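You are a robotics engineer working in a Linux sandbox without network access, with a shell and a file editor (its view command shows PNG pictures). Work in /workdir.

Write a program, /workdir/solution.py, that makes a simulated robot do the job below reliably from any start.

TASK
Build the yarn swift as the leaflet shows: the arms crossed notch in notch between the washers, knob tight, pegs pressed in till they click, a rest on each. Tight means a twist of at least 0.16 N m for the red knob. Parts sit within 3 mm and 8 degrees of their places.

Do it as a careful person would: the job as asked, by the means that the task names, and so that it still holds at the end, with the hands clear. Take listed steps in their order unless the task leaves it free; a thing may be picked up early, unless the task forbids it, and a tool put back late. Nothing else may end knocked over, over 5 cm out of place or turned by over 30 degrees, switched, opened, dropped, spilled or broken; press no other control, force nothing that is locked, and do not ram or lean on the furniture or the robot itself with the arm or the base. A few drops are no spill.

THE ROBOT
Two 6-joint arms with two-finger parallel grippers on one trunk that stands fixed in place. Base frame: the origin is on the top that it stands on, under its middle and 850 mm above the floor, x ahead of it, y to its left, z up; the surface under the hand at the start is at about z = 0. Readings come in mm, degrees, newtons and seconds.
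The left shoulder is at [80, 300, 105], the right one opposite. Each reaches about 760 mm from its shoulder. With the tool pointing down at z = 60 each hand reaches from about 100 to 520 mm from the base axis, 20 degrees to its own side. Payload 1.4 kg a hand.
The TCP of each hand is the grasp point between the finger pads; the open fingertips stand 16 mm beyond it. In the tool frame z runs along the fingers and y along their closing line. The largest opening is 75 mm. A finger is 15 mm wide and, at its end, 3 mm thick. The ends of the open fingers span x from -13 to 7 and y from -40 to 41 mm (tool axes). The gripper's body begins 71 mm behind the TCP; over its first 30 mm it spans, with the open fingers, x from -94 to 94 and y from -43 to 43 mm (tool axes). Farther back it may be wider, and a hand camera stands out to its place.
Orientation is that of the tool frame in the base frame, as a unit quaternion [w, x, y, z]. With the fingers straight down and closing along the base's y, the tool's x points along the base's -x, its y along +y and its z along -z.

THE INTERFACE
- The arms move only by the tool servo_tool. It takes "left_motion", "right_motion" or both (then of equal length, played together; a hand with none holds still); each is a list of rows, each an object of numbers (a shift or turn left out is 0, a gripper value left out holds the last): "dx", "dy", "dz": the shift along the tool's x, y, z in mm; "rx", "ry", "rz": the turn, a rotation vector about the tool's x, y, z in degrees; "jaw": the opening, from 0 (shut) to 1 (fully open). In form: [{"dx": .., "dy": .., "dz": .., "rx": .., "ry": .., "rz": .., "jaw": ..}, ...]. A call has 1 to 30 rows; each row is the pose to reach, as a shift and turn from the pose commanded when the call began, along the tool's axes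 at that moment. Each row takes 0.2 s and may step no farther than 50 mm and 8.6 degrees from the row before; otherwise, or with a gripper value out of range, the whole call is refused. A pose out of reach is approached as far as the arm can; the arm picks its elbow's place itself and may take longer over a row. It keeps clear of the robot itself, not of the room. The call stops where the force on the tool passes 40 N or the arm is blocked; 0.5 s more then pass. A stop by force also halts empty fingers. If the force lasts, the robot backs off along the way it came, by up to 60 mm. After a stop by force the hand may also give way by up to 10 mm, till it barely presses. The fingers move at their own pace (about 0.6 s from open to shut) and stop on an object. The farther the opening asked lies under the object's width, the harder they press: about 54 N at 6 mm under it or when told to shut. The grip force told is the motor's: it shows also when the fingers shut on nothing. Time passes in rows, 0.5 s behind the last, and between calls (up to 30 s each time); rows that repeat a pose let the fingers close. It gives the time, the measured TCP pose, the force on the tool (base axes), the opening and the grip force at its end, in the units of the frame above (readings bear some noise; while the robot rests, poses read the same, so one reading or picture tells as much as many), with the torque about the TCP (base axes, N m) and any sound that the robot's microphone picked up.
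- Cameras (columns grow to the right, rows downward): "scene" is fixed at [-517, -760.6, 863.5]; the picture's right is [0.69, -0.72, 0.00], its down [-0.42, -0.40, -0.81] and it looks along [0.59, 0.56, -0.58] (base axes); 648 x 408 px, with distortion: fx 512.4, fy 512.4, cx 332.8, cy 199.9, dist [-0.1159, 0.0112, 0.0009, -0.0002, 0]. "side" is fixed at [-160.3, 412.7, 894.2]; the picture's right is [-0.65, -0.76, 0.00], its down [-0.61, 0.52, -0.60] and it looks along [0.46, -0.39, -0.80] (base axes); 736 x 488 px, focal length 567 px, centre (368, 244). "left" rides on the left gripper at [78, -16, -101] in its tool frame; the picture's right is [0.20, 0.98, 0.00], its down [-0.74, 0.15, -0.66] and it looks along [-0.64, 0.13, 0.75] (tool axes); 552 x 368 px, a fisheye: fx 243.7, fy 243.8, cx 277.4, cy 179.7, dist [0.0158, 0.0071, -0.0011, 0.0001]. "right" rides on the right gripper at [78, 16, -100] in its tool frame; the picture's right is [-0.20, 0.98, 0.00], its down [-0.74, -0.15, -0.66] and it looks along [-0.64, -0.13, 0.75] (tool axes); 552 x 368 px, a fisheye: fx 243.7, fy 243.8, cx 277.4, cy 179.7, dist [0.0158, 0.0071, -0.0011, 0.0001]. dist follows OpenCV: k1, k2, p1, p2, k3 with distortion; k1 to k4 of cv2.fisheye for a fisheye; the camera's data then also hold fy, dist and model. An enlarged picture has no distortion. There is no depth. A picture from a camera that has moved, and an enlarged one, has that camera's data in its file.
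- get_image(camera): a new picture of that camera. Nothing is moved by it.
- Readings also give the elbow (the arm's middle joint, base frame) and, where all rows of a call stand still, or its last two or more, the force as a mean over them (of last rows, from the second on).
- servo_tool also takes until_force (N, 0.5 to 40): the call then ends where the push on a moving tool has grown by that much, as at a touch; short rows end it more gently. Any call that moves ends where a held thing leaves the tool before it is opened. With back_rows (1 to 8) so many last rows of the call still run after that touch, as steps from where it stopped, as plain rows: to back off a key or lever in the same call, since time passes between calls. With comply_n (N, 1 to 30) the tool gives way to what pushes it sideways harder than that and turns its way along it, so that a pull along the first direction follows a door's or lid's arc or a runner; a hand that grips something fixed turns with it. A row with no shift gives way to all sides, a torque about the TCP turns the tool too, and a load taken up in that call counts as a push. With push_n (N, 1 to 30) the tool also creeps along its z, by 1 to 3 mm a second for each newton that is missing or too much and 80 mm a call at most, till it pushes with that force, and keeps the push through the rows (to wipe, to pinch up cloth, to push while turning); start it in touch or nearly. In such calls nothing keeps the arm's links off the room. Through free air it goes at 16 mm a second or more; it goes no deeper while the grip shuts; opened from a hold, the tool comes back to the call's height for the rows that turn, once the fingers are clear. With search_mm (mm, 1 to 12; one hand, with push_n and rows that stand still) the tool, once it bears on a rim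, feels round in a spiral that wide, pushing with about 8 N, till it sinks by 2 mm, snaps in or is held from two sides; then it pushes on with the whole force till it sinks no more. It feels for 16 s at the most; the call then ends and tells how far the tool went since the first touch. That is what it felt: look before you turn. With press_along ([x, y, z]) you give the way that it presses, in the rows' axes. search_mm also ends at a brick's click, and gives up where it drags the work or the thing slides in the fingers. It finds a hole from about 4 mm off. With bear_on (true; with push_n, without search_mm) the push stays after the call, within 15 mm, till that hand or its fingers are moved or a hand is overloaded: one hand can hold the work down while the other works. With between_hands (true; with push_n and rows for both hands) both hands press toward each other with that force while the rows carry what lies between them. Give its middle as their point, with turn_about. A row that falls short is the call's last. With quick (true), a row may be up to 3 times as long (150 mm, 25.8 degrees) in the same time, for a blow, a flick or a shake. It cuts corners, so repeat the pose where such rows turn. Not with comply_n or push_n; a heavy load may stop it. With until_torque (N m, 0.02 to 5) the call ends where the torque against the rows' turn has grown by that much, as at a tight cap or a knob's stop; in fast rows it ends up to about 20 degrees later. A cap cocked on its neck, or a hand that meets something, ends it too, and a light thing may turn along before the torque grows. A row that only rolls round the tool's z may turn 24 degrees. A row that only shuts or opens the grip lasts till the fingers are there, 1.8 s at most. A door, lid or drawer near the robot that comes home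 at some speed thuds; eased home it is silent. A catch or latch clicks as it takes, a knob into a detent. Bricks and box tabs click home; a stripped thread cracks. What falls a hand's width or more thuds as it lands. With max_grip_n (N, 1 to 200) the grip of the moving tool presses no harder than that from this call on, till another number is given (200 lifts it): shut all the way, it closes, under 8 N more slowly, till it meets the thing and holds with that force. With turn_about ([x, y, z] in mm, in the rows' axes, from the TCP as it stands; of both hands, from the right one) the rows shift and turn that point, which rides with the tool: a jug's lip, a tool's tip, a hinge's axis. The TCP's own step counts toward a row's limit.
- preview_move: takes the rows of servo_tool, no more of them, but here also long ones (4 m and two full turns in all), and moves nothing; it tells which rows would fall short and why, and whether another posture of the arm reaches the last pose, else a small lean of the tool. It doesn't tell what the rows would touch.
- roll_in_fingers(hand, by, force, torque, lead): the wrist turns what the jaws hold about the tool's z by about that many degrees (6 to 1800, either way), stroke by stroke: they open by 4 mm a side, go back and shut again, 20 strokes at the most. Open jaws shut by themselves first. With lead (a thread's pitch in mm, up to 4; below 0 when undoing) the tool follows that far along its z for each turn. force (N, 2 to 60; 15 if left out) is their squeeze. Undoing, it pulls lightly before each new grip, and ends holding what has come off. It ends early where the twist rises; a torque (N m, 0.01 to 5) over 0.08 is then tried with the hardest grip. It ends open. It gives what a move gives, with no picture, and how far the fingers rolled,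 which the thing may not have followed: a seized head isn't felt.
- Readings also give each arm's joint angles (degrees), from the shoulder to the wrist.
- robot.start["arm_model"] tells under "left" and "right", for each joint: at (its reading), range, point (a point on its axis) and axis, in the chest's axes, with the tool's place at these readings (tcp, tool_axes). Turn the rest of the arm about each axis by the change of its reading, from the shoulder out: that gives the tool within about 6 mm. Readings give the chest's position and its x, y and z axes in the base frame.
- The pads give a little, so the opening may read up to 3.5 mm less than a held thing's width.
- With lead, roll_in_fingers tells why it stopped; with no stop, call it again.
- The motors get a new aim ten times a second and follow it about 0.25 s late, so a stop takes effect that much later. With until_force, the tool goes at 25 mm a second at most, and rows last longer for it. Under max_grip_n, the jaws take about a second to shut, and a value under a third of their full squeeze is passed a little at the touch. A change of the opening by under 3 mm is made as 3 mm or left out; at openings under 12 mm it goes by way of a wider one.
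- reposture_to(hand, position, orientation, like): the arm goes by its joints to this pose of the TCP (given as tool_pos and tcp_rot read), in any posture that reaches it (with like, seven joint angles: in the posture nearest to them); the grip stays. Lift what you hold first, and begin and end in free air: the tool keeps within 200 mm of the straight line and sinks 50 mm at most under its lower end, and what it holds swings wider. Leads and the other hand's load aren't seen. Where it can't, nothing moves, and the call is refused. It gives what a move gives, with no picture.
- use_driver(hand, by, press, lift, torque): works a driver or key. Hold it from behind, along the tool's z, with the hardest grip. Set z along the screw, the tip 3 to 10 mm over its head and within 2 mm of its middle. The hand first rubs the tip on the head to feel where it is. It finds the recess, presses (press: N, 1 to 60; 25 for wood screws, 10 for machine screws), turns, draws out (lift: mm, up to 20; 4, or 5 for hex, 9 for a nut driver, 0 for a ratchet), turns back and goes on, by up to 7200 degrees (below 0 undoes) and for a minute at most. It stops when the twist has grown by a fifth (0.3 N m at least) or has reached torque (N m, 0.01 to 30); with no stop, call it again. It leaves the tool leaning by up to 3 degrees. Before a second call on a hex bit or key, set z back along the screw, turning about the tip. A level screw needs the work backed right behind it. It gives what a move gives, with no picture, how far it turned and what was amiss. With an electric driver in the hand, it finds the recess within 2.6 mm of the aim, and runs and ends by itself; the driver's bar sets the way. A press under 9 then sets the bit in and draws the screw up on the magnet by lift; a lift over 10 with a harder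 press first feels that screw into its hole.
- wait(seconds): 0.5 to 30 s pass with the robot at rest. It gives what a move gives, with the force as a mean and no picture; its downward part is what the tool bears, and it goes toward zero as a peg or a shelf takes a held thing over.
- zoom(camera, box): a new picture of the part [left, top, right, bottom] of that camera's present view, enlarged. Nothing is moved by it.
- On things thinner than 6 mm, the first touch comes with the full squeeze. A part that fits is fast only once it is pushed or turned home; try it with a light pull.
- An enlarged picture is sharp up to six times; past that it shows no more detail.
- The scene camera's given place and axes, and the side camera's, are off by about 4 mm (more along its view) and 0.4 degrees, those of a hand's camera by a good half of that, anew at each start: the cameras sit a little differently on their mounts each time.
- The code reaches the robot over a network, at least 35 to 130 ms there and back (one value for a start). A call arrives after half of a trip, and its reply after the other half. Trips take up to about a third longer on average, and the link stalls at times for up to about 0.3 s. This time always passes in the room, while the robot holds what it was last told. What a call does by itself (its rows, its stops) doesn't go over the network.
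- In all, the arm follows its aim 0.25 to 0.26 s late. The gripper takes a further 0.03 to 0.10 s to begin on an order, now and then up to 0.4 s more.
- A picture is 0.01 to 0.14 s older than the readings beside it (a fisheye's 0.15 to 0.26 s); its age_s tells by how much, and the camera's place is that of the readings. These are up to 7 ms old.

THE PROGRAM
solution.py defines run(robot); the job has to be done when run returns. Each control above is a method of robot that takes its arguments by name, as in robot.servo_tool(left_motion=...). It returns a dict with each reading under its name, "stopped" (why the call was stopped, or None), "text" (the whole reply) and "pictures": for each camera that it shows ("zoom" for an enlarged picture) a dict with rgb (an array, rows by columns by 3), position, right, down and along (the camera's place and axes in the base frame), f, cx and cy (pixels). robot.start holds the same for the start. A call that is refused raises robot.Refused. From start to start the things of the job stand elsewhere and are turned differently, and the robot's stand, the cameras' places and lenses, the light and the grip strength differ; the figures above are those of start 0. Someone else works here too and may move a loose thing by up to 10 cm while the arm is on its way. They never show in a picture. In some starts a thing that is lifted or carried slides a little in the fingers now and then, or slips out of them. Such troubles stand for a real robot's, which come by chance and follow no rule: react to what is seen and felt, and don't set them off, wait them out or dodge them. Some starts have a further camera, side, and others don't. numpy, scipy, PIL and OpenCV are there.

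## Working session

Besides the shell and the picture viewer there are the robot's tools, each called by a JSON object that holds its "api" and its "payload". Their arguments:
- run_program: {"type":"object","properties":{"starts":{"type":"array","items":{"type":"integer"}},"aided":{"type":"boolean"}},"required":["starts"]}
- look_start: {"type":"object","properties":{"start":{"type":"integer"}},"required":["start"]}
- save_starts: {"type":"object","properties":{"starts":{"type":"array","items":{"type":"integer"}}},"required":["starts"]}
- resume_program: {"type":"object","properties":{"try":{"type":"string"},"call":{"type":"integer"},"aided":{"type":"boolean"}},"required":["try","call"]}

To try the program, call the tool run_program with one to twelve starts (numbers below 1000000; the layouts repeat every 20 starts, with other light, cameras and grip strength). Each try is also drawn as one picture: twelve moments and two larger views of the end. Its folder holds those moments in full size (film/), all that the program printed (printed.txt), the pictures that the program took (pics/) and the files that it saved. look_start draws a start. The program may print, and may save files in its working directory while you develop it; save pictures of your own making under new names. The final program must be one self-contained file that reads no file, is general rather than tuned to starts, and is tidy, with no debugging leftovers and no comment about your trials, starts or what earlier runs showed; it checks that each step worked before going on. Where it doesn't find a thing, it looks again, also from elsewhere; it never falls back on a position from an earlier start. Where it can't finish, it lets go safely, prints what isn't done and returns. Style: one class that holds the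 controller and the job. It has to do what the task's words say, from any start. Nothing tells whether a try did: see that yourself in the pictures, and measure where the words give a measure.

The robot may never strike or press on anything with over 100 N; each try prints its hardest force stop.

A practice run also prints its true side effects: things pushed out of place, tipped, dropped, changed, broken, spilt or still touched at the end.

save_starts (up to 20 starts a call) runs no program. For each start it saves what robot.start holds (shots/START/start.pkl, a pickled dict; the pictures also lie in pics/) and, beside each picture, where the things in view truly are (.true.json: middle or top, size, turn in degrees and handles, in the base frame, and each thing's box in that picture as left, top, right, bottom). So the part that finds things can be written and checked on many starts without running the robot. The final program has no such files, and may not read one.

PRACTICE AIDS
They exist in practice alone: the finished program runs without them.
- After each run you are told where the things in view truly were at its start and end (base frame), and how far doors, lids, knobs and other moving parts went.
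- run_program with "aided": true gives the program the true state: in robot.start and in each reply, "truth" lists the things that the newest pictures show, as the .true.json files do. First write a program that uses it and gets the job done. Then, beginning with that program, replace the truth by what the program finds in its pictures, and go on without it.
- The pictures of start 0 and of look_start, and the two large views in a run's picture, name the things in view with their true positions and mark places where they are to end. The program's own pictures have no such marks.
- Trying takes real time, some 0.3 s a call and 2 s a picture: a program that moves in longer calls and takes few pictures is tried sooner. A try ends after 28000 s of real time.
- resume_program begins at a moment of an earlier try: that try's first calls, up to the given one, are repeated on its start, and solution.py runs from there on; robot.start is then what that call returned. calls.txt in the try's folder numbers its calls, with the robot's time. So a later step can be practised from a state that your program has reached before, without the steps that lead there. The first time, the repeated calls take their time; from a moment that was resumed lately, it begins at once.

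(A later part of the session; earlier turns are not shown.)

```bash
cd /workdir && cat src/see.py src/find.py
```

```text
class SwiftBuilder:
    JOINTS = [0, 1, 3, 4, 5, 6]
    COUNT = {'washer': 2, 'peg': 4, 'rest': 4}
    BOARD, RACK = 8, 17
    SIGHT = 400

    def __init__(self, robot):
        self.robot = robot
        self.now, self.heard = robot.start, ''
        self.left, self.right = self.new_hand('left'), self.new_hand('right')
        self.parts, self.numbers, self.tight = [], count(), False

    def new_hand(self, side):
        model, chest = self.now['arm_model'][side], np.array(self.now['chest position'])
        zero, limits, points, axes = (np.array(model[key], float)[self.JOINTS]
                                      for key in ('at', 'range', 'point', 'axis'))
        tool = frame(model['tcp'] + chest, Rotation.from_matrix(np.array(model['tool_axes']).T).as_rotvec(degrees=True))
        hand = Bag(side=side, zero=zero, limits=limits, points=points + chest, axes=axes / norm(axes, axis=1)[:, None],
                   tool=tool, bias=np.zeros(9), trim=np.zeros(6), seen_at=zero, looks=0, held=None)
        causes = block_diag(np.diag([.5, .7, .8, 2.5, 2, 2.5]), 2 * np.eye(3))
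        causes[6:, :6] = -self.forward(hand, zero)[1][:3] @ causes[:6, :6]
        hand.doubt = causes @ causes.T
        hand.foot = hand.points[0] * [1, 1, 0]
        self.take_stock(hand)
        hand.mount = hand.told_mount = inv(hand.aim) @ self.camera_pose(self.now['pictures'][side])
        hand.first_view = self.view_of(hand, self.now['pictures'][side])
        return hand

    # Kinematics

    def read(self, hand, name):
        return np.array(self.now[f'{hand.side}_{name}'], float)

    def read_pose(self, hand):
        turn = Rotation.from_quat(np.roll(self.read(hand, 'tcp_rot'), -1)).as_rotvec(degrees=True)
        return frame(self.read(hand, 'tool_pos'), turn)

    @staticmethod
    def forward(hand, joints):
        """The tool's pose at these joint angles, and its shift and turn per degree of each joint."""
        link, points, axes = np.eye(4), [], []
        for point, axis, angle in zip(hand.points, hand.axes, joints - hand.zero):
            points.append(carried(link, point))
            axes.append(link[:3, :3] @ axis)
            link = link @ frame(point, axis * angle) @ frame(-point)
        tool = link @ hand.tool
        return tool, np.hstack([np.radians(np.cross(axes, tool[:3, 3] - points)), axes]).T

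    def true_tool(self, hand, joints):
        """Like forward, but with the bias: six joint offsets and a shift of the whole arm."""
        tool, rates = self.forward(hand, joints + hand.bias[:6])
        return frame(hand.bias[6:]) @ tool, np.hstack([rates, np.eye(6, 3)])

    def solve(self, hand, pose, joints=None):
        """The joint angles that come nearest to a pose."""
        joints = hand.zero if joints is None else joints
        weight = np.array([1, 1, 1, 3.5, 3.5, 3.5]) ** 2
        for _ in range(40):
            tool, rates = self.forward(hand, joints)
            miss = np.r_[pose[:3, 3] - tool[:3, 3], turn_of(pose @ inv(tool))]
            if np.abs(miss).max() < .002:
                break
            step = np.linalg.solve(rates.T * weight @ rates + .01 * np.eye(6), rates.T * weight @ miss)
            joints = joints + step * min(1, 25 / np.abs(step).max())
        return joints

    # Pictures

    @staticmethod
    def camera_pose(picture):
        axes = np.array([picture['right'], picture['down'], picture['along']], float).T
        return frame(picture['position'], Rotation.from_matrix(axes).as_rotvec(degrees=True))

    def view_of(self, hand, picture):
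        camera, hand.looks = self.camera_pose(picture), hand.looks + 1
        off = inv(self.forward(hand, self.joints(hand))[0] @ hand.told_mount) @ camera
        hand.told_mount = hand.told_mount @ frame(off[:3, 3] / hand.looks, turn_of(off) / hand.looks)
        joints = self.solve(hand, camera @ inv(hand.told_mount))
        drift = .1 + .003 * min(norm(joints - hand.seen_at), 80)
        hand.doubt, hand.seen_at = hand.doubt + drift ** 2 * np.eye(9), joints
        return Bag(hand=hand, joints=joints, image=cv2.GaussianBlur(picture['rgb'].astype(np.float32), (0, 0), .7),
                   focal=np.array([picture['f'], picture.get('fy', picture['f'])]),
                   centre=np.array([picture['cx'], picture['cy']]),
                   fisheye=picture['dist'] if picture.get('model') == 'fisheye' else None,
                   fingers=Bag(shape=gripper_shape(float(self.read(hand, 'width'))), pose=np.eye(4), hand=hand,
                               parent=None, seat=None))

    def parent_in_camera(self, view, part=None):
        """Takes points of the frame that a part's pose is given in (room or tool) to the camera's frame."""
        if part is not None and part.hand is view.hand:
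            return inv(view.hand.mount)
        return inv(self.true_tool(view.hand, view.joints)[0] @ view.hand.mount)

    @staticmethod
    def project(view, points):
        across, depth = points[..., :2], points[..., 2:]
        if view.fisheye is None:
            return across / np.maximum(depth, 1) * view.focal + view.centre
        off = norm(across, axis=-1, keepdims=True) + 1e-9
        angle = np.arctan2(off, depth)
        return across / off * angle * np.polyval([*view.fisheye[::-1], 1], angle ** 2) * view.focal + view.centre

    @staticmethod
    def colours(image, pixels):
        pixels = pixels.astype(np.float32)
        return cv2.remap(image, pixels[..., 0], pixels[..., 1], cv2.INTER_LINEAR, borderMode=cv2.BORDER_REPLICATE)

    def contrast(self, image, pixels, step):
        """The relative change of colour from one side of these pixels to the other."""
        a, b = self.colours(image, pixels + step), self.colours(image, pixels - step)
        return norm(a - b, axis=-1) / (100 + (a + b).mean(axis=(-1, -2), keepdims=True)[..., 0] / 2)

    def in_picture(self, view, points, margin=4):
        pixels = self.project(view, points)
        return ((pixels > margin).all(-1) & (pixels < np.array(view.image.shape[1::-1]) - 1 - margin).all(-1)
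                & (points[..., 2] > .48 * norm(points, axis=-1)))

    def hidden(self, view, points, parts):
        """Which points of the camera's frame lie behind one of these parts."""
        covered = np.zeros(len(points), bool)
        for part in parts:
            back = inv(self.parent_in_camera(view, part) @ part.pose)
            eye, rays = back[:3, 3], points @ back[:3, :3].T + 1e-9
            walls = (np.array([part.shape.low + .2, part.shape.high - .2])[:, None] - eye) / rays
            enter, leave = walls.min(0).max(1).clip(0), walls.max(0).min(1).clip(None, 1)
            hit = np.flatnonzero((enter < leave) & ~covered)
            depths = np.linspace(enter[hit], leave[hit], 40)
            covered[hit] = part.shape.inside(eye + depths[..., None] * rays[hit]).any(0)
        return covered

    def outline(self, view, part, others=()):
        """The edge samples of a part that should be in sight, in its own frame."""
        placed = self.parent_in_camera(view, part) @ part.pose
        eye, edges = inv(placed)[:3, 3], [part.shape.edges]
        for (r0, z0), (r1, z1) in zip(part.shape.profile, part.shape.profile[1:]):
            if z1 - z0 > 2:
                graze = (r0 + (r1 - r0) * (eye[2] - z0) / (z1 - z0)) / np.hypot(*eye[:2])
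                for side in (-1, 1) if abs(graze) < 1 else ():
                    angle = np.arctan2(eye[1], eye[0]) + side * np.arccos(graze)
                    ends = [(r * np.cos(angle), r * np.sin(angle), z) for r, z in ((r0, z0), (r1, z1))]
                    edges.append(segment(*ends))
        edges = np.vstack(edges)
        edges = edges[self.in_picture(view, carried(placed, edges[:, :3]))]
        if part is view.fingers:
            return edges
        blockers = [view.fingers, part] + [other for other in others if other is not part]
        return edges[~self.hidden(view, carried(placed, edges[:, :3]), blockers)]

    def traced(self, view, placed, edges):
        """Edge samples as pixels, with their normals in the picture."""
        pixels = self.project(view, carried(placed, edges[:, :3]))
        along = self.project(view, carried(placed, edges[:, :3] + .2 * edges[:, 3:])) - pixels
        return pixels, along[..., ::-1] * [1, -1] / (norm(along, axis=-1, keepdims=True) + 1e-9)

    def edge_scores(self, view, placements, edges, blur):
        """How well the edge samples lie on edges of the picture under each placement."""
        edges = edges[::len(edges) // 150 + 1]
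        pixels, normals = self.traced(view, placements, edges)
        image = cv2.GaussianBlur(view.image, (0, 0), blur / 2)
        return np.tanh(self.contrast(image, pixels, normals * blur) / .2).mean(-1)

    def nearest_edges(self, view, pixels, normals, span):
        """How far along its normal each sample finds an edge, and how clear that edge is."""
        offsets = np.arange(-span - 1, span + 1.01, .5)
        change = self.contrast(view.image, pixels[:, None] + normals[:, None] * offsets[:, None], normals[:, None])
        before, peak, after = change[:, :-2], change[:, 1:-1], change[:, 2:]
        clear = np.where((peak > before) & (peak >= after), np.tanh(np.maximum(peak - .02, 0) / .08), 0)
        best = np.arange(len(pixels)), (clear * np.exp(-(offsets[1:-1] / span) ** 2)).argmax(1)
        bend = np.minimum(before[best] - 2 * peak[best] + after[best], -1e-9)
        return offsets[1:-1][best[1]] + np.clip(.25 * (before[best] - after[best]) / bend, -.5, .5), clear[best]

    def lineage(self, part):
        return [part] + (self.lineage(part.parent) if part.parent else [])

    def family(self, part):
        """A part and all that is mounted on it, parents first."""
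        return [part] + [kin for child in self.parts if child.parent is part for kin in self.family(child)]

    def fit(self, view, watched, others=(), spans=(3, 2, 1.5, 1, .7, .7)):
        """Fits the joints' bias and the parts' poses to the picture; each part's play bounds its move.

        Sets part.seen, the size of its outline, and part.match, the share of it that was found. A loose
        arm's long edges do not make up for those across it.
        """
        roots = {id(root): root for root in (self.lineage(part)[-1] for part in watched)}
        parts = [part for root in roots.values() for part in self.family(root)]
        hand, bias = view.hand, view.hand.bias
        prior = block_diag(inv(hand.doubt), *[np.diag(np.array(part.play, float) ** -2) for part in parts])
        change, columns = np.zeros(len(prior)), {id(part): slice(6 * i + 9, 6 * i + 15) for i, part in enumerate(parts)}
        seats = [part.pose if part.seat is None else part.seat for part in parts]
        for part, seat in zip(parts, seats):
            seat = part.parent.pose @ seat if part.parent else seat
            change[columns[id(part)]] = *(part.pose - seat)[:3, 3], *turn_of(part.pose @ inv(seat))
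        for number, span in enumerate(spans):
            if number % 3 == 0:
                outlines = [self.outline(view, part, {id(other): other for other in [*watched, *others]}.values())
                            for part in watched]
            tool, rates = self.true_tool(hand, view.joints)
            rows, misses, weights, scales = [np.zeros((0, len(prior)))], [[]], [[]], [[]]
            for part, edges in zip(watched, outlines):
                part.seen, part.match = len(edges), 0
                if not len(edges):
                    continue
                parent, points = self.parent_in_camera(view, part), carried(part.pose, edges[:, :3])
                pixels, normals = self.traced(view, parent @ part.pose, edges)
                pull = np.stack([((self.project(view, carried(parent, points + .1 * axis)) - pixels) * normals).sum(1)
                                 for axis in np.eye(3)], 1) / .1
                per_mm = np.median(norm(pull, axis=1))
                miss, clear = self.nearest_edges(view, pixels, normals, max(1.5, span * per_mm))
                found, across = (clear > .2) & (np.abs(miss) < .7 + part.shape.slack * per_mm), np.abs(edges[:, 3]) < 1
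                part.match = min(found.mean(), found[across].mean() if across.sum() > 40 and not part.parent else 1)
                row = np.zeros((len(edges), len(prior)))
                for kin in self.lineage(part):
                    row[:, columns[id(kin)]] = np.c_[pull, np.radians(np.cross(points - kin.pose[:3, 3], pull))]
                if part.hand is not hand:
                    row[:, :9] = -np.c_[pull, np.radians(np.cross(points - tool[:3, 3], pull))] @ rates
                rows.append(row)
                misses.append(miss)
                weights.append(clear / (.6 + (.1 + part.shape.slack) * per_mm) ** 2)
                scales.append(np.full(len(edges), max(.4, max(span / 3, part.shape.slack) * per_mm)))
            rows, misses, weights, scales = (np.concatenate(x) for x in (rows, misses, weights, scales))
            step = np.zeros(len(prior))
            for _ in range(6):
                trust = weights / (1 + ((misses - rows @ step) / scales) ** 2)
                knowledge = prior + rows.T * trust @ rows
                step = np.linalg.solve(knowledge, rows.T * trust @ misses - prior @ change)
            change += step
            hand.bias = bias + change[:9]
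            for part, seat, move in zip(parts, seats, change[9:].reshape(-1, 6)):
                part.pose = nudged(part.parent.pose @ seat if part.parent else seat, move[:3], move[3:])
        hand.doubt = inv(knowledge)[:9, :9]

    def calibrate(self, view):
        """Corrects the camera's place on the hand by where the open fingertips are seen."""
        hand, fingers = view.hand, view.fingers
        across = np.arange(-4.8, 4.9, .8)
        placements = np.array([frame(shift) @ inv(hand.mount) for shift in product(across, across, range(-10, 11, 2))])
        fingers.pose = hand.mount @ placements[self.edge_scores(view, placements, fingers.shape.edges, 2.5).argmax()]
        fingers.play = (3, 3, 3, .01, .01, .01)
        self.fit(view, [fingers], spans=(1, 1, .6, .6))
        if fingers.match > .7:
            hand.mount = inv(fingers.pose) @ hand.mount

    # Finding and following the parts

    RESTING = (10, 10, .5, .5, .5, 10)
    HELD = (1.2, .6, 2, .7, 2, .7)

    def new_part(self, name, pose):
        return Bag(number=next(self.numbers), name=name, shape=KINDS[name].shape, pose=pose, attitude=pose,
                   play=self.RESTING, hand=None, parent=None, seat=None, match=0, seen=0)

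    def loose(self, name=None):
        return [part for part in self.parts
                if part.parent is None and part.hand is None and name in (None, part.name)]

    def mounted(self, *names):
        return [part for part in self.parts if part.parent is not None and (not names or part.name in names)]

    def place(self, part, pose):
        """Gives a part a new pose; what is mounted on it goes along."""
        move = pose @ inv(part.pose)
        for kin in self.family(part):
            kin.pose = move @ kin.pose

    def spin_cross(self, angle):
        self.place(self.base, nudged(self.base.pose, turn=(0, 0, angle)))

    def level(self, part):
        yaw = heading((part.pose @ inv(part.attitude))[:, 0])
        self.place(part, nudged(part.attitude, (part.pose - part.attitude)[:3, 3] * [1, 1, 0], (0, 0, yaw)))

    def sweep(self, view, part, signs, shifts=((0,), (0,), (0,)), turns=((0,), (0,), (0,)), about=None):
        """Gives a part that move, out of a grid, which lays the outlines of these signs best on the picture."""
        outlines = [(sign.pose, self.outline(view, sign, self.in_sight(view))) for sign in signs]
        edges = np.vstack([np.c_[carried(pose, e[:, :3]), e[:, 3:] @ pose[:3, :3].T] for pose, e in outlines])
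        if len(edges) < 20:
            return
        parent = self.parent_in_camera(view, part)
        moves = np.array([nudged(np.eye(4), move[:3], move[3:], part.pose[:3, 3] if about is None else about)
                          for move in product(*shifts, *turns)])
        blur = max(1.3, .8 * view.focal[0] / np.median(norm(carried(parent, edges[:, :3]), axis=1)))
        travel = norm(carried(moves, edges[::10, :3]) - edges[::10, :3], axis=-1).mean(1)
        best = np.argmax(self.edge_scores(view, parent @ moves, edges, blur) - .003 * travel)
        self.place(part, moves[best] @ part.pose)

    def in_sight(self, view):
        return [part for part in self.parts if (part.hand is None or part.hand is view.hand) and self.in_picture(
            view, carried(self.parent_in_camera(view, part) @ part.pose, part.shape.skin[::5])).any()]

    def nearby(self, view, distance):
        return [part for part in self.in_sight(view) if norm(
            carried(self.parent_in_camera(view, part) @ part.pose, part.shape.skin), axis=1).min() < distance]

    def belief(self, hand):
        return hand.bias, hand.doubt, [part.pose for part in self.parts]

    def believe(self, hand, belief):
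        hand.bias, hand.doubt, poses = belief
        for part, pose in zip(self.parts, poses):
            part.pose = pose

    def track(self, view, reach, only):
        """Finds these parts again within reach of where they were; each one's match tells if it is there."""
        hand, grid = view.hand, np.linspace(-reach, reach, 2 * round(reach / 1.2) + 1)
        before = {part.number: part.pose for part in self.parts}
        visible = self.in_sight(view)
        parts = [part for part in self.parts if part in only and any(kin in visible for kin in self.family(part))]
        for part in self.parts:
            part.match = part.seen = 0
        for part in parts:
            if part.hand is hand:
                slips = np.arange(-12, 13, 1.2) if reach > 20 else np.arange(-5, 6)
                self.sweep(view, part, [part], (slips, (-1, 0, 1), slips), ((0,), 1.5 * slips, (0,)), about=np.zeros(3))
            elif part.parent is None:
                self.level(part)
                signs = [kin for kin in self.family(part) if kin is part or reach < 5 or kin.name in ('washer', 'knob')]
                if part not in visible:
                    signs = self.family(part)
                yaws = np.arange(-3, 4, 1.5) if 'arm' in part.name else (0,)
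                self.sweep(view, part, signs, (grid, grid, (0,)), ((0,), (0,), yaws))
        self.track_cross(view, [part for part in parts if part.parent], min(reach, 12))
        belief = self.belief(hand)
        self.fit(view, parts, self.in_sight(view))
        found = [part for part in parts if self.matches(part)]
        if len(found) < len(parts):
            self.believe(hand, belief)
            self.fit(view, found, self.in_sight(view))
        for part in self.parts:
            if not self.is_there(self.lineage(part)[-1]):
                part.pose = before[part.number]

    def track_cross(self, view, parts, reach):
        """Finds how the mounted arms have swung and dipped, and how the pegs lean."""
        arms, dips = [part for part in parts if 'arm' in part.name], np.arange(-4.5, 4.6, .5)
        if arms:
            self.sweep(view, self.base, arms, turns=((0,), (0,), np.arange(-reach - 2, reach + 2.1, .5)))
            self.sweep(view, self.mounted('dark arm')[0], arms, turns=(dips, dips, (-1, -.5, 0, .5, 1)))
        for peg in parts:
            if peg.name == 'peg':
                self.sweep(view, peg, [peg], turns=(dips, dips, (0,)))

    @staticmethod
    def matches(part):
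        return part.seen > 20 and part.match > .5

    def is_there(self, part):
        """Whether the last look showed the part where it is thought to be; the base may show by what is on it."""
        seen = sum(kin.seen for kin in self.family(part))
        return self.matches(part) or seen > 100 and sum(kin.seen * kin.match for kin in self.family(part)) > .68 * seen

    def likeness(self, view, name):
        """For each pixel, how much it looks like this kind of part; for an arm, like one of its holes."""
        image, marks = view.image, 1
        if 'arm' in name:
            image = cv2.morphologyEx(image, cv2.MORPH_CLOSE, cv2.getStructuringElement(cv2.MORPH_ELLIPSE, (19, 19)))
            marks = np.clip((1 - view.image.sum(-1) / (image.sum(-1) + 1) - .15) / .25, 0, 1)
        if name == 'washer':
            marks = np.clip(cv2.morphologyEx(np.log(image[..., 2] + 8), cv2.MORPH_TOPHAT, np.ones((55, 55))) / .3, 0, 1)
        red, green, blue = np.moveaxis(np.log(image + 8), -1, 0)
        colour = np.stack([red - green, blue - green, (red + green + blue) / 3], -1)
        alike = np.exp(-(((colour - KINDS[name].colour) / KINDS[name].spread) ** 2).sum(-1) / 4) * marks
        return cv2.dilate(alike.astype(np.float32), np.ones((7, 7) if 'arm' in name else (1, 1)))

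    def brightness(self, view, arm):
        """How bright an arm's top looks; not a number if it is hardly in sight."""
        points = carried(self.parent_in_camera(view) @ arm.pose, segment((-130, 0, 18), (130, 0, 18))[:, :3])
        points = points[self.in_picture(view, points) & ~self.hidden(view, points, [view.fingers, *self.in_sight(view)])]
        return np.median(self.colours(view.image, self.project(view, points)[None])[..., 1]) if len(points) > 12 else np.nan

    def cross_evidence(self, view):
        """How far the last fit speaks for the cross standing as it is thought to, or against it."""
        cross = self.family(self.mounted('dark arm')[0])
        shades = [self.brightness(view, part) for part in cross if 'arm' in part.name]
        return sum(part.seen * (part.match - .55) for part in cross) - 400 * (shades[0] > shades[-1])

    def find_cross(self, view):
        """Tries the cross at every angle, and keeps the one that fits the picture best."""
        start, tries = self.belief(view.hand), []
        for angle in range(-160, 181, 20):
            self.spin_cross(angle)
            self.track(view, 10, self.family(self.base))
            tries.append((self.cross_evidence(view) - 30 * bool(angle) - abs(angle) / 10, self.belief(view.hand)))
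            self.believe(view.hand, start)
        self.believe(view.hand, max(tries, key=lambda each: each[0])[1])

    def attitudes(self, name):
        """The ways in which a part may rest, over the origin."""
        if 'arm' in name:
            return [frame((0, 0, self.BOARD), (0, 0, yaw)) for yaw in range(0, 180, 2)]
        return [frame((0, 0, {'base': 0, 'peg': self.RACK}.get(name, self.BOARD)))]

    def candidates(self, view, name, most):
        """The likeliest poses for parts of this kind that are not known yet."""
        alike, room, sort = self.likeness(view, name), self.parent_in_camera(view), KINDS[name]

        def seen_at(points):
            points = carried(room, points.reshape(-1, 3)).reshape(points.shape)
            return self.colours(alike, self.project(view, points)) * self.in_picture(view, points, 0)

        table = np.dstack([*np.mgrid[90:540:3, -600:600:3], np.zeros((150, 400))])
        table = table[:, np.abs(table[0, :, 1] - inv(room)[1, 3]) < self.SIGHT]
        ranked = []
        for attitude in self.attitudes(name):
            points = carried(attitude, np.vstack([sort.body, sort.around]))
            spots = table[seen_at(table + points[0]) > .3]
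            if len(spots):
                values = seen_at(spots[:30000, None] + points)
                around = values[:, len(sort.body):].sum(1) / max(1, len(sort.around))
                scores = values[:, :len(sort.body)].mean(1) - around
                ranked += [(score, spot, attitude) for score, spot in zip(scores, spots) if score > .35]
        found, taken = [], []
        for _, spot, attitude in sorted(ranked, key=lambda entry: -entry[0]):
            if len(found) < most and all(norm(spot - other) > 20 for other in taken):
                taken.append(spot)
                part = self.new_part(name, frame(spot) @ attitude)
                body = carried(room @ part.pose, sort.body)
                if self.hidden(view, body, self.in_sight(view) + found).mean() < .5:
                    found.append(part)
        return found

    def discover(self, view, names):
        """Adds to the known parts those of these kinds that the picture shows."""
        new = {name: self.candidates(view, name, self.missing(name) + 2) for name in names if self.missing(name)}
        self.parts += [part for parts in new.values() for part in parts]
        self.track(view, 7, self.nearby(view, self.SIGHT))
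        for name, parts in new.items():
            for part in sorted(parts, key=lambda part: part.match * np.sqrt(part.seen)):
                if self.missing(name) < 0 or not self.is_there(part):
                    self.parts.remove(part)

    def missing(self, name):
        return self.COUNT.get(name, 1) - sum(part.name == name for part in self.parts)
```

```bash
cd /workdir && cat dev/log.py; cat dev/sum.py; cat dev/lg.sh; ls tries 2>/dev/null | tail -3; ls
```

```text
# ---- dev logging
import pickle, traceback, time, base64, zlib, copy
NAMES={'swift base':'base','nylon washer':'washer','dark swift arm':'dark arm','pale swift arm':'pale arm','red knob':'knob','swift peg':'peg','yarn rest':'rest'}
LOG=[]; VIEWS=[]; STOP=[None]; RESUME=[None]; SAVED={}
np.set_printoptions(precision=1,suppress=True,linewidth=200)
def say(*a): LOG.append(' '.join(str(x) for x in a))
class Spy:
    def __init__(s,r): s.r=r; s.start=r.start; s.Refused=r.Refused; s.n=0; s.truth=r.start.get('truth') or []
    def __getattr__(s,k):
        def f(**kw):
            out=getattr(s.r,k)(**kw); s.n+=1
            if out.get('truth') and out.get('pictures'): s.truth=out['truth']
            if out.get('stopped') or out.get('heard') or 'out of reach' in out.get('text',''): say('      !',s.n,k,out.get('stopped'),out.get('heard'),[v for kk,v in out.items() if 'out of reach' in kk])
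            return out
        return f
def state(b):
    ps=[{k:(v.side if k=='hand' and v else v.number if k=='parent' and v else v) for k,v in vars(p).items() if k!='shape'} for p in b.parts]
    hs={h.side:{k:(v.number if k=='held' and v else Bag(focal=v.focal,centre=v.centre,fisheye=v.fisheye) if k=='first_view' else v) for k,v in vars(h).items()} for h in(b.left,b.right)}
    return copy.deepcopy(dict(parts=ps,hands=hs,now={k:v for k,v in b.now.items() if k not in('pictures','truth','text')},extra={k:v for k,v in vars(b).items() if k not in('robot','now','left','right','parts','numbers','survey')}))
def restore(st,robot):
    st=copy.deepcopy(st); b=SwiftBuilder.__new__(SwiftBuilder); b.robot=robot; b.now=st['now']; b.numbers=count(1000); vars(b).update(st['extra'])
    b.parts=[Bag(**p,shape=KINDS[p['name']].shape) for p in st['parts']]; N={p.number:p for p in b.parts}
    for s,h in st['hands'].items():
        h=Bag(**{'looks':0,**h}); h.held=N.get(h.held); h.first_view.image=np.zeros((368,552,3),np.float32); setattr(b,s,h)
    for p in b.parts: p.hand=getattr(b,p.hand) if p.hand else None; p.parent=N.get(p.parent)
    return b
def wrap(name,after=None,before=None):
    f=getattr(SwiftBuilder,name)
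    def g(self,*a,**k):
        if before: before(self,*a,**k)
        r=f(self,*a,**k)
        if after: after(self,r,*a,**k)
        return r
    setattr(SwiftBuilder,name,g)
def truths(b,name): return [(o,frame(o['centre'])) for o in b.robot.truth if NAMES.get(o['name'])==name]
def room(b,p): return p.pose if p.hand is None else b.tool(p.hand)@p.pose
def tru(b,p):
    c=carried(room(b,p),(p.shape.low+p.shape.high)/2); T=[o for o,_ in truths(b,p.name)]
    if not T: return None,c
    return min(T,key=lambda o:norm(o['centre']-c)),c
def after_track(b,r,view,reach,only=None):
    s=''
    for p in b.parts:
        if p.seen>20 or (only and p is only[0]):
            o,c=tru(b,p); s+=' %s%s%d/%d'%('*' if p.hand else '^' if p.parent else '',p.name[:3],p.match*100,p.seen)
            if o and (p.hand or p.name=='base' or (only and p is only[0])): s+='[%.1f,%.1f,%.1f]'%tuple(c-o['centre'])
            if o and 'arm' in p.name and (p.hand or p.parent): s+='y%.1f(%.0f)'%(wrapped(heading(room(b,p)[:,0]),180),wrapped(o['yaw'],180))
    say('    track',b.robot.n,'Z' if view.fisheye is None else 'F',reach,s)
def after_picture(b,r,hand,points=None):
    VIEWS.append(dict(n=b.robot.n,side=hand.side,state=state(b),truth=b.robot.truth))
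def fr(b,h): return 'F',b.read(h,'force'),'T',np.array2string(b.read(h,'ft_torque'),precision=2),'w',b.read(h,'width'),b.read(h,'grasp_force')
wrap('track',after_track); wrap('picture',after_picture)
wrap('settle',lambda b,r,h,pose,*a:say('    settle',b.robot.n,'off %.1f'%b.off_by(h,pose),'trim',h.trim))
wrap('slide',lambda b,r,h,shift,*a,**k:say('    slide',b.robot.n,np.array(shift,float),'short %.1f'%r,'lat',(b.tool(h)-b.meant(h))[:2,3],*fr(b,h)))
wrap('travel',lambda b,r,h,pose,*a:say('   travel',b.robot.n,h.side,pose[:3,3],'yaw %.0f lean %.0f'%(heading(-pose[:3,0]),180-slant(pose)),r,'err',(b.tool(h)-pose)[:3,3]))
wrap('set_jaws',lambda b,r,h,*a:say('    jaws',b.robot.n,a,*fr(b,h)))
wrap('follow',lambda b,r,h,poses,**k:k.get('push') and k['push']!=8 and say('    push',b.robot.n,k['push'],(b.tool(h)-b.meant(h))[:3,3],turn_of(b.tool(h)@inv(b.meant(h))),'z %.1f'%b.tool(h)[2,3],*fr(b,h),b.heard))
wrap('swing',lambda b,r,h,about,angle,*a,**k:say('    swing',b.robot.n,angle,r,(b.tool(h)-b.meant(h))[:3,3],'yaw %.0f'%heading(-b.tool(h)[:3,0]),*fr(b,h)))
wrap('tenon_is_in',lambda b,r,h,p:say('    tenon','IN' if r else 'out','%.1f'%(b.debug[0]+b.debug[1]-b.debug[2]-10*b.debug[3]),np.array(b.debug)))
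wrap('looks_down',lambda b,r,h,p:say('    looks_down',h.held.name[:3],r,carried(inv(p.parent.pose)@b.tool(h),h.held.pose[:3,3])-p.at,'%.2f'%h.held.match))
wrap('find_cross',lambda b,r,v:say('   find_cross',b.robot.n))
wrap('screwing_stance',lambda b,r,k:say('  screw',r[0].side,r[1:]))
wrap('calibrate',lambda b,r,v:say('  calibrate',v.hand.side,'%.2f'%v.fingers.match,(inv(v.hand.told_mount)@v.hand.mount)[:3,3]))
wrap('discover',lambda b,r,v,n:say('   discover missing',[(k,b.missing(k)) for k in n if b.missing(k)]))
wrap('plan',lambda b,r,n:say('  plan',n,'%.1f'%r[0],r[1] and r[1].side,r[2] and r[2].pose[:3,3],r[3]))
for _n in('confirm','put_back','restart','find_base','lower','wiggle','fetch','put','insert','line_up','spot','turn_cross'): wrap(_n,lambda b,r,*a,_n=_n,**k:say('  ',_n,b.robot.n,r,a[0] if _n=='turn_cross' else ''))
def before_do(b,step):
    k=len(SAVED); SAVED[k]=(b.robot.n,step,state(b)); say('STEP',k,step,'call',b.robot.n,'left',len(b.remaining()),'t',b.now['t'])
    if STOP[0]==14-len(b.remaining()): raise KeyboardInterrupt
wrap('do',None,before_do)
def run(robot):
    spy=Spy(robot); t0=time.time()
    try:
        if RESUME[0]:
            k,n,st=min(pickle.loads(zlib.decompress(base64.b64decode(RESUME[0]))),key=lambda r:abs(r[2]['now']['t']-robot.start.get('t',r[2]['now']['t']))); b=restore(st,spy); spy.n=n
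            SAVED.update({i:None for i in range(k)})
            b.survey=lambda:None; b.tight=getattr(b,'tight',k>5); b.build()
        else: b=SwiftBuilder(spy); b.build()
        say('REMAINING',b.remaining(),'t',b.now['t'])
    except KeyboardInterrupt: pass
    except BaseException: say(traceback.format_exc()); print(traceback.format_exc()[-600:])
    say('END',spy.n,'real %.0f'%(time.time()-t0)); print('calls',spy.n,'steps',len(SAVED),'real %.0f'%(time.time()-t0))
    open('log.txt','w').write('\n'.join(LOG)+'\n'); pickle.dump(dict(views=VIEWS,saved=SAVED),open('log.pkl','wb'))
import sys,re,pickle,glob,numpy as np
from types import SimpleNamespace
for d in sorted(glob.glob(f'/workdir/runs/{sys.argv[1]}_start*'),key=lambda d:int(d.split('start')[1])):
    try: L=open(d+'/log.txt').read().split('\n')
    except OSError: print(d,'no log'); continue
    upto=int(sys.argv[2]) if len(sys.argv)>2 else 99
    out=[]; tw=[]; step=-1; last=None
    for l in L:
        w=l.split()
        if not w: continue
        if w[0]=='STEP':
            step=int(w[1]); t=float(w[-1])
            if last: out.append('%.0fs'%(t-last))
            last=t
            if step>=upto: break
            out.append('|%d%s'%(step,w[2][:3]))
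        elif w[0]=='!' and 'torque grew' not in l: out.append('!'+w[1]+':'+('snap' if 'snap' in l else ' '.join(w[3:])[:40]))
        elif w[0] in('fetch','put','insert','confirm','spot','line_up') and 'False' in l: out.append(w[0]+w[1]+'F')
        elif w[0] in('put_back','wiggle','find_base','find_cross'): out.append(w[0][:3])
        elif w[0]=='turn_cross' and 'True' in l: out.append('T'+w[3])
        elif w[0]=='swing' and w[2] in('-3','-1.5','-2'): tw.append(re.search(r'T \[.*?(\S+) *\]',l).group(1))
        elif w[0]=='tenon': out.append(w[1]+w[2])
        elif w[0]=='push' and 'snap' in l: out.append('@'+w[2])
        elif w[0] in('RuntimeError:','Traceback','REMAINING'): out.append(l[:50])
    s=' '.join(out); s=re.sub(r'!\d+:snap ','',s)
    print(d.split('/')[-1][4:],s[:900],'tw',','.join(tw[-4:]))
#!/bin/bash
# dev/lg.sh run_start fromstep [tostep] : condensed log
sed -n "/^STEP $2 /,/^STEP ${3:-99} /p" /workdir/runs/$1/log.txt | grep -v "^    slide [0-9]* \[ *0. *0. *[0-9]\|jaws\|line_up.*True\|spot.*True\|fetch.*True\|put.*True" | sed 's/  */ /g' | cut -c1-${W:-170}
__pycache__
dev
pics
runs
shots
solution.py
src
start0
```

```bash
cd /workdir && grep -n "^STEP" runs/033_start71/log.txt | head -20; awk '/ 39[0-9] | 4[0-3][0-9] /' runs/033_start71/log.txt | sed 's/  */ /g' | cut -c1-190 | head -60
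```

```text
19:STEP 0 washer call 10 left 14 t 12.8
64:STEP 1 dark arm call 43 left 13 t 66.6
107:STEP 2 pale arm call 75 left 12 t 126.6
184:STEP 3 washer call 138 left 11 t 273.3
222:STEP 4 knob call 164 left 10 t 319.1
260:STEP 5 tighten call 189 left 9 t 360.1
350:STEP 6 peg call 290 left 8 t 560.2
387:STEP 7 peg call 318 left 7 t 619.4
446:STEP 8 peg call 369 left 6 t 731.2
499:STEP 9 peg call 407 left 5 t 810.5
587:STEP 10 rest call 456 left 4 t 916.6
628:STEP 11 rest call 486 left 3 t 975.1
668:STEP 12 rest call 515 left 2 t 1034.2
725:STEP 13 rest call 558 left 1 t 1132.0
 slide 390 [ 0. 0. 14.] short -0.3 lat [-1.7 -0.5] F [-0.3 0.5 -3.3] T [ 0.01 -0.01 -0.01] w 12.5 52.7
 slide 391 [ 0. 0. 36.] short 0.5 lat [-0.5 -1. ] F [-2.9 0.2 -4.4] T [-0.02 -0.07 0.03] w 12.5 53.0
 fetch 391 True 
 travel 392 right [ 207.1 -118.8 174.6] yaw 54 lean 18 True err [ 0. -2. -0.2]
 track 393 F 10 ^dar94/143y49.4(54) bas68/354[-0.9,-10.6,0.6] *peg48/154[-7.5,-4.0,1.0]
 track 393 F 45 *peg49/154[-7.5,-4.0,1.0]
 track 393 F 6 ^dar94/139y49.5(54) bas70/347[-0.8,-10.9,0.5] *peg48/154[-7.4,-4.3,0.9]
 spot 393 True 
 settle 394 off 0.5 trim [-0.2 -0.1 -0.4 0. -0. -0.1]
 track 395 Z 4 ^dar100/103[0.8,-11.5,0.2]y49.1(54) bas75/256[0.8,-12.0,0.6] *peg96/93[-7.7,-5.1,1.5]
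 settle 396 off 0.1 trim [-0.2 -0.1 -0.4 0. -0. -0.1]
 track 397 Z 4 ^dar94/112[1.0,-11.3,0.0]y49.1(54) bas76/263[1.0,-11.9,0.4] *peg94/93[-7.2,-5.6,1.5]
 line_up 397 True 
 push 399 7 [-1.2 -1.1 2. ] [ 0.5 -0.5 0.2] z 149.1 F [-0.1 0.7 8.5] T [-0.04 0. -0.09] w 12.5 52.9 
 track 400 Z 4 ^dar95/121y49.1(54) ^pal80/26y-40.6(-34) bas73/350[0.9,-11.9,0.4] *peg100/91[-7.6,-5.9,2.2]
 push 401 10 [-0.7 -1.4 0.9] [ 0.5 -0.5 0.1] z 145.9 F [-0.6 1.4 11.9] T [-0.04 -0.04 -0.01] w 12.5 52.7 
 push 402 13 [-0.3 -1.8 0.3] [ 0.5 -0.6 0. ] z 145.4 F [-0.6 0.6 10.8] T [ 0.02 -0.1 -0.03] w 12.5 53.0 
 ! 403 servo_tool None snap []
 push 403 16 [ 0.3 -0.6 -2.5] [-0.1 0.3 0.3] z 142.6 F [-0.6 -3.6 13.6] T [ 0.18 -0.16 0.09] w 12.5 53.2 snap
 insert 404 True 
 jaws 405 (28, 200) F [-0.9 -3. -4.6] T [ 0.05 -0.02 0.01] w 27.5 0.0
 slide 406 [ 0. 0. 44.] short 1.1 lat [-0.2 0.8] F [-1.4 -2.8 -3.1] T [ 0.07 -0.05 0.07] w 27.5 0.0
 put 406 True 
 track 407 F 10 ^dar93/214y49.5(55) bas65/343[-0.3,-12.5,0.5] ^peg65/212
 spot 407 True 
 confirm 407 True 
STEP 9 peg call 407 left 5 t 810.5
 travel 408 right [ 230. -300. 168.] yaw -0 lean 0 True err [ 9.1 -2.9 -2. ]
 travel 409 left [353. 50.6 187.2] yaw -90 lean 15 True err [ 1.9 -4.3 2.1]
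 track 410 F 10 ^dar63/310y49.5(55) bas34/260[-0.3,-12.5,0.5] ^peg27/197
 track 410 F 45 bas52/317[-3.5,8.9,-0.0]
 track 410 F 6 ^dar69/328y53.7(55) ^kno80/178 bas67/252[-1.8,8.0,-0.3] ^peg70/201
 spot 410 True 
 turn_cross 410 True 90
 travel 411 left [333.5 82.3 188.6] yaw -129 lean 17 True err [-1.2 -1.6 -0.6]
 track 412 F 10 ^dar80/273y53.4(55) bas77/316[2.2,4.1,0.1] ^peg78/207
 spot 412 True 
 restart 414 None 
 restart 417 None 
 restart 420 None 
 settle 420 off 11.6 trim [0. 0. 0. 0. 0. 0.]
 slide 421 [ 0. 0. -38.] short -5.2 lat [-0.4 -0.8] F [ 4.9 -4.3 2.6] T [0.05 0.01 0.04] w 38.1 0.0
 jaws 422 (19, 200) F [ 4.3 -4. 2.3] T [0.04 0.02 0.05] w 19.2 0.1
 swing 423 90 True [-0.9 1.6 -1.1] yaw -38 F [-0.4 3.3 -3. ] T [-0.04 0.03 -0.07] w 19.2 0.2
 jaws 424 (38, 200) F [-1.4 4.7 -3. ] T [-0.08 0. -0.1 ] w 38.1 0.0
 slide 425 [ 0. 0. 45.] short -1.0 lat [0.3 0.3] F [-0.4 5.2 -3.5] T [-0.06 0.03 -0.07] w 38.1 0.0
 track 426 F 10 ^dar20/160y-37.2(-20) bas47/346[1.9,4.2,0.1] ^peg32/188
 track 426 F 45 bas49/343[1.9,4.2,0.1]
 track 426 F 6 ^dar19/165y-35.2(-20) bas54/350[4.6,-0.7,0.4] ^peg32/190
 track 426 F 10 ^dar72/310y-21.2(-20) ^pal84/320y67.4(69) ^was84/32 ^kno85/110 bas73/303[3.4,0.6,1.7] ^peg33/188 ^peg79/209 ^peg76/204
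 track 426 F 10 ^dar10/280y4.8(-20) ^pal13/324y-85.2(69) ^was78/57 ^kno83/112 bas36/301[4.8,-0.9,0.4] ^peg3/52 ^peg20/204 ^peg0/27
 track 426 F 10 ^dar12/285y24.8(-20) ^pal12/233y-65.2(69) ^was80/57 ^kno84/112 bas39/354[4.8,-0.8,0.4] ^peg33/202 ^peg0/22
 track 426 F 10 ^dar11/305y44.8(-20) ^pal23/203y-45.2(69) ^was80/57 ^kno84/113 bas49/359[4.8,-0.8,0.4] ^peg36/133 ^peg32/190 ^peg64/96
 track 426 F 10 ^dar84/316y67.1(-20) ^pal63/351y-21.2(69) ^was85/41 ^kno85/109 bas65/359[3.3,0.6,1.7] ^peg76/203 ^peg31/188 ^peg81/192
 track 426 F 10 ^dar29/324y69.2(-20) ^pal43/353y-20.9(69) ^was30/66 ^kno31/105 bas63/352[5.0,-0.9,0.9] ^peg76/203 ^peg30/198 ^peg38/194
 track 426 F 10 ^dar18/296y-75.2(-20) ^pal7/306y14.8(69) ^was77/58 ^kno82/113 bas35/305[4.7,-0.7,0.4] ^peg2/46 ^peg25/203
 track 426 F 10 ^dar13/197y-55.2(-20) ^pal17/297y34.8(69) ^was80/57 ^kno84/111 bas31/271[4.7,-0.7,0.4] ^peg16/48 ^peg34/26 ^peg24/180
 track 426 F 10 ^dar70/309y-21.3(-20) ^pal91/315y67.0(69) ^was85/34 ^kno86/109 bas73/307[3.1,0.5,1.7] ^peg83/197 ^peg59/186 ^peg51/206
 track 426 F 10 ^dar71/311y-21.2(-20) ^pal91/322y67.0(69) ^was82/35 ^kno85/110 bas72/303[3.4,0.5,1.6] ^peg83/196 ^peg60/186 ^peg78/208
 track 426 F 10 ^dar10/296y4.8(-20) ^pal19/352y-85.2(69) ^was40/57 ^kno31/108 bas34/301[4.6,-0.8,0.4] ^peg24/206 ^peg28/94 ^peg23/204
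```

```bash
cd /workdir && awk '/ 51[0-9] | 5[2-6][0-9] /' runs/033_start60/log.txt | sed 's/  */ /g' | cut -c1-230 | head -60; sed -n 405,425p runs/033_start71/calls.txt | cut -c1-250
```

```text
 travel 510 right [ 262.4 -352.6 72.2] yaw -72 lean 22 True err [-0.7 -0.5 0.1]
 track 511 F 10 res84/238 res92/263[-6.1,-2.3,0.1]
 spot 511 True 
 settle 512 off 1.0 trim [-0.1 -0.6 0.2 -0.2 -0.4 -0.2]
 track 513 Z 4 res95/243[-6.3,-1.4,0.2]
 line_up 513 True 
 slide 514 [ 0. 0. -21.4] short 0.6 lat [-1.4 -0. ] F [0.3 1.6 2.7] T [-0.1 0.05 -0.06] w 56.0 0.0
 jaws 515 (0, 30) F [-0.2 0.8 2.5] T [-0.05 0.12 -0.06] w 36.8 26.6
 slide 516 [ 0. 0. 14.] short 0.4 lat [-1.2 -0.1] F [ 0.2 1.2 -3.8] T [-0.09 -0.05 -0.03] w 36.8 26.1
 slide 517 [ 0. 0. 22.] short 1.1 lat [-0.9 -0. ] F [ 0.6 0.2 -3.5] T [-0.08 -0.02 -0.02] w 36.8 27.0
 fetch 517 True 
 travel 518 right [ 225.7 -109.9 199. ] yaw 23 lean 23 True err [-2.2 -0.5 -0.1]
 track 519 F 10 ^dar83/173y16.9(16) bas72/356[-6.4,3.3,0.5] *res83/195[-3.0,0.6,-0.3] ^peg39/205
 spot 519 True 
 settle 520 off 1.3 trim [-0.1 -0.6 0.2 -0.2 -0.4 -0.2]
 track 521 Z 4 ^pal87/231y-71.7(-73) ^dar21/146y18.3(16) ^was71/80 ^kno96/119 bas70/367[-3.5,1.7,0.4] *res93/195[-1.3,-0.6,0.3] ^res94/198 ^res29/68 ^peg46/202[-1.4,-3.8,-1.7] ^peg76/82 ^peg97/71
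 line_up 521 False 
 travel 522 right [ 229. -113.6 198.5] yaw 23 lean 24 True err [-1.2 -0.8 0.5]
 track 523 F 10 ^dar76/175y16.8(16) bas71/357[-5.6,0.5,0.5] *res86/193[-1.4,-0.2,0.0] ^peg53/202
 spot 523 True 
 settle 525 off 0.6 trim [ 0.2 -0.2 -0.1 -0.3 0.2 0.2]
 track 526 Z 4 ^pal84/234y-71.2(-73) ^dar29/143y20.7(16) ^was35/51 ^kno94/77 bas70/358[-3.7,1.5,0.5] *res93/195[-1.6,-1.0,0.1] ^res94/218 ^res37/67 ^peg50/203[2.4,-11.3,-3.1] ^peg85/83 ^peg98/76
 settle 527 off 0.4 trim [ 0.2 -0.2 -0.1 -0.3 0.2 0.2]
 track 528 Z 4 ^pal85/211y-71.6(-73) ^dar19/212y18.4(16) ^was79/94 ^kno94/146 bas72/358[-3.9,1.2,0.4] *res93/195[-1.9,-1.0,1.1] ^res93/197 ^res12/56 ^peg43/197[-2.1,-4.2,-1.7] ^peg100/44 ^peg90/55
 line_up 528 False 
 travel 529 right [ 228.1 -113.8 198.3] yaw 23 lean 24 True err [ 0.5 1.9 -0.3]
 track 530 F 10 ^dar78/177y17.1(16) bas73/357[-5.1,1.7,0.6] *res85/194[-2.5,-0.6,-0.5] ^peg40/206
 spot 530 True 
 settle 531 off 0.6 trim [ 0.2 -0.2 -0.1 -0.3 0.2 0.2]
 track 532 Z 4 ^pal89/220y-71.5(-73) ^dar19/147y18.6(16) ^was69/71 ^kno97/118 bas71/367[-3.9,0.7,0.5] *res93/195[-1.6,-1.3,0.3] ^res94/198 ^res19/71 ^peg45/198[-1.8,-5.0,-1.7] ^peg85/76 ^peg97/67
 line_up 532 False 
 travel 533 right [ 228.5 -114.5 198.5] yaw 23 lean 24 True err [0.2 0.8 0.3]
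 track 534 F 10 ^dar78/176y16.9(16) bas71/357[-5.6,0.2,0.6] *res88/193[-1.4,-1.4,-0.6] ^peg65/200
 spot 534 True 
 settle 535 off 0.4 trim [ 0.2 -0.2 -0.1 -0.3 0.2 0.2]
 track 536 Z 4 ^pal85/235y-71.4(-73) ^dar18/143y21.0(16) ^was41/34 ^kno94/88 bas67/359[-4.3,0.9,0.4] *res93/195[-2.0,-1.7,0.6] ^res92/211 ^res24/58 ^peg40/162[-0.6,-8.6,-1.3] ^peg85/82 ^peg97/77
 line_up 536 False 
 travel 537 right [ 229.9 -117.6 198.8] yaw 23 lean 24 True err [0.6 2.1 0.4]
 track 538 F 10 ^dar77/187y16.9(16) bas70/359[-5.2,0.3,0.5] *res85/194[-1.3,-1.2,-0.8] ^peg50/201
 spot 538 True 
 settle 539 off 0.5 trim [ 0.2 -0.2 -0.1 -0.3 0.2 0.2]
 track 540 Z 4 ^pal84/233y-71.0(-73) ^dar19/141y21.0(16) ^was39/43 ^kno97/70 bas69/354[-4.0,1.0,0.5] *res93/195[-1.8,-1.0,0.3] ^res93/216 ^res44/75 ^peg51/195[2.7,-11.7,-2.0] ^peg83/81 ^peg98/75
 settle 541 off 0.3 trim [ 0.2 -0.2 -0.1 -0.3 0.2 0.2]
 track 542 Z 4 ^pal88/211y-71.4(-73) ^dar20/223y18.6(16) ^was83/66 ^kno93/148 bas71/356[-4.1,0.5,0.5] *res93/195[-1.7,-1.8,0.6] ^res93/197 ^res23/51 ^peg25/202[-1.9,-5.2,-1.4] ^peg100/42 ^peg89/57
 line_up 542 False 
 travel 543 right [ 228.3 -114.7 198.7] yaw 23 lean 24 True err [0.3 1.6 0.8]
 track 544 F 10 ^dar78/179y17.1(16) bas72/356[-5.3,1.0,0.5] *res85/194[-2.4,-0.8,0.2] ^peg58/202
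 spot 544 True 
 settle 545 off 0.5 trim [ 0.2 -0.2 -0.1 -0.3 0.2 0.2]
 track 546 Z 4 ^pal87/233y-71.4(-73) ^dar35/122y18.6(16) ^was64/50 ^kno94/94 bas71/365[-4.3,0.8,0.5] *res94/195[-2.3,-1.1,0.7] ^res93/210 ^res23/63 ^peg47/200[-2.2,-4.9,-1.5] ^peg36/22 ^peg85/82 ^peg97/78
 line_up 546 False 
 put 546 False 
 travel 547 right [ 254.2 -352.7 62.5] yaw -71 lean 23 True err [-1.3 1.6 -0. ]
 settle 549 off 0.5 trim [ 0.1 -0.4 -0.1 -0.1 -0.1 0.2]
 slide 550 [ 0. -0. -6.] short 0.5 lat [ 0.4 -0.3] F [-0.3 0.7 1.9] T [-0.08 0.09 -0.07] w 36.8 26.4
 slide 551 [ 0. -0. -6.] short 1.0 lat [ 0. -0.2] F [-0.4 0.8 2.5] T [-0.05 0.06 -0.03] w 36.8 25.6
 slide 552 [ 0. -0. -6.] short 0.4 lat [-0.3 -0.2] F [-0.5 0.7 2. ] T [-0.04 0.05 -0.03] w 36.8 25.8
 lower 552 True 
 jaws 553 (52, 200) F [-1. 1.8 5.3] T [-0.08 0.11 -0.06] w 51.6 0.2
 slide 554 [ 0. 0. 37.] short 1.3 lat [0. 0.6] F [ 0.9 1. -3.4] T [-0.03 -0.07 -0.03] w 51.6 0.1
405 808.5 s servo_tool
406 810.5 s servo_tool
407 810.6 s get_image
408 814.8 s servo_tool
409 819.2 s servo_tool
410 819.3 s get_image
411 823.1 s servo_tool
412 823.2 s get_image
413 826.4 s servo_tool
414 827.2 s reposture_to
415 830.2 s servo_tool
416 833.2 s servo_tool
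417 834.0 s reposture_to
418 837.2 s servo_tool
419 840.2 s servo_tool
420 841.1 s reposture_to
421 843.5 s servo_tool
422 844.9 s servo_tool
423 850.3 s servo_tool
424 851.7 s servo_tool
425 853.7 s servo_tool
```

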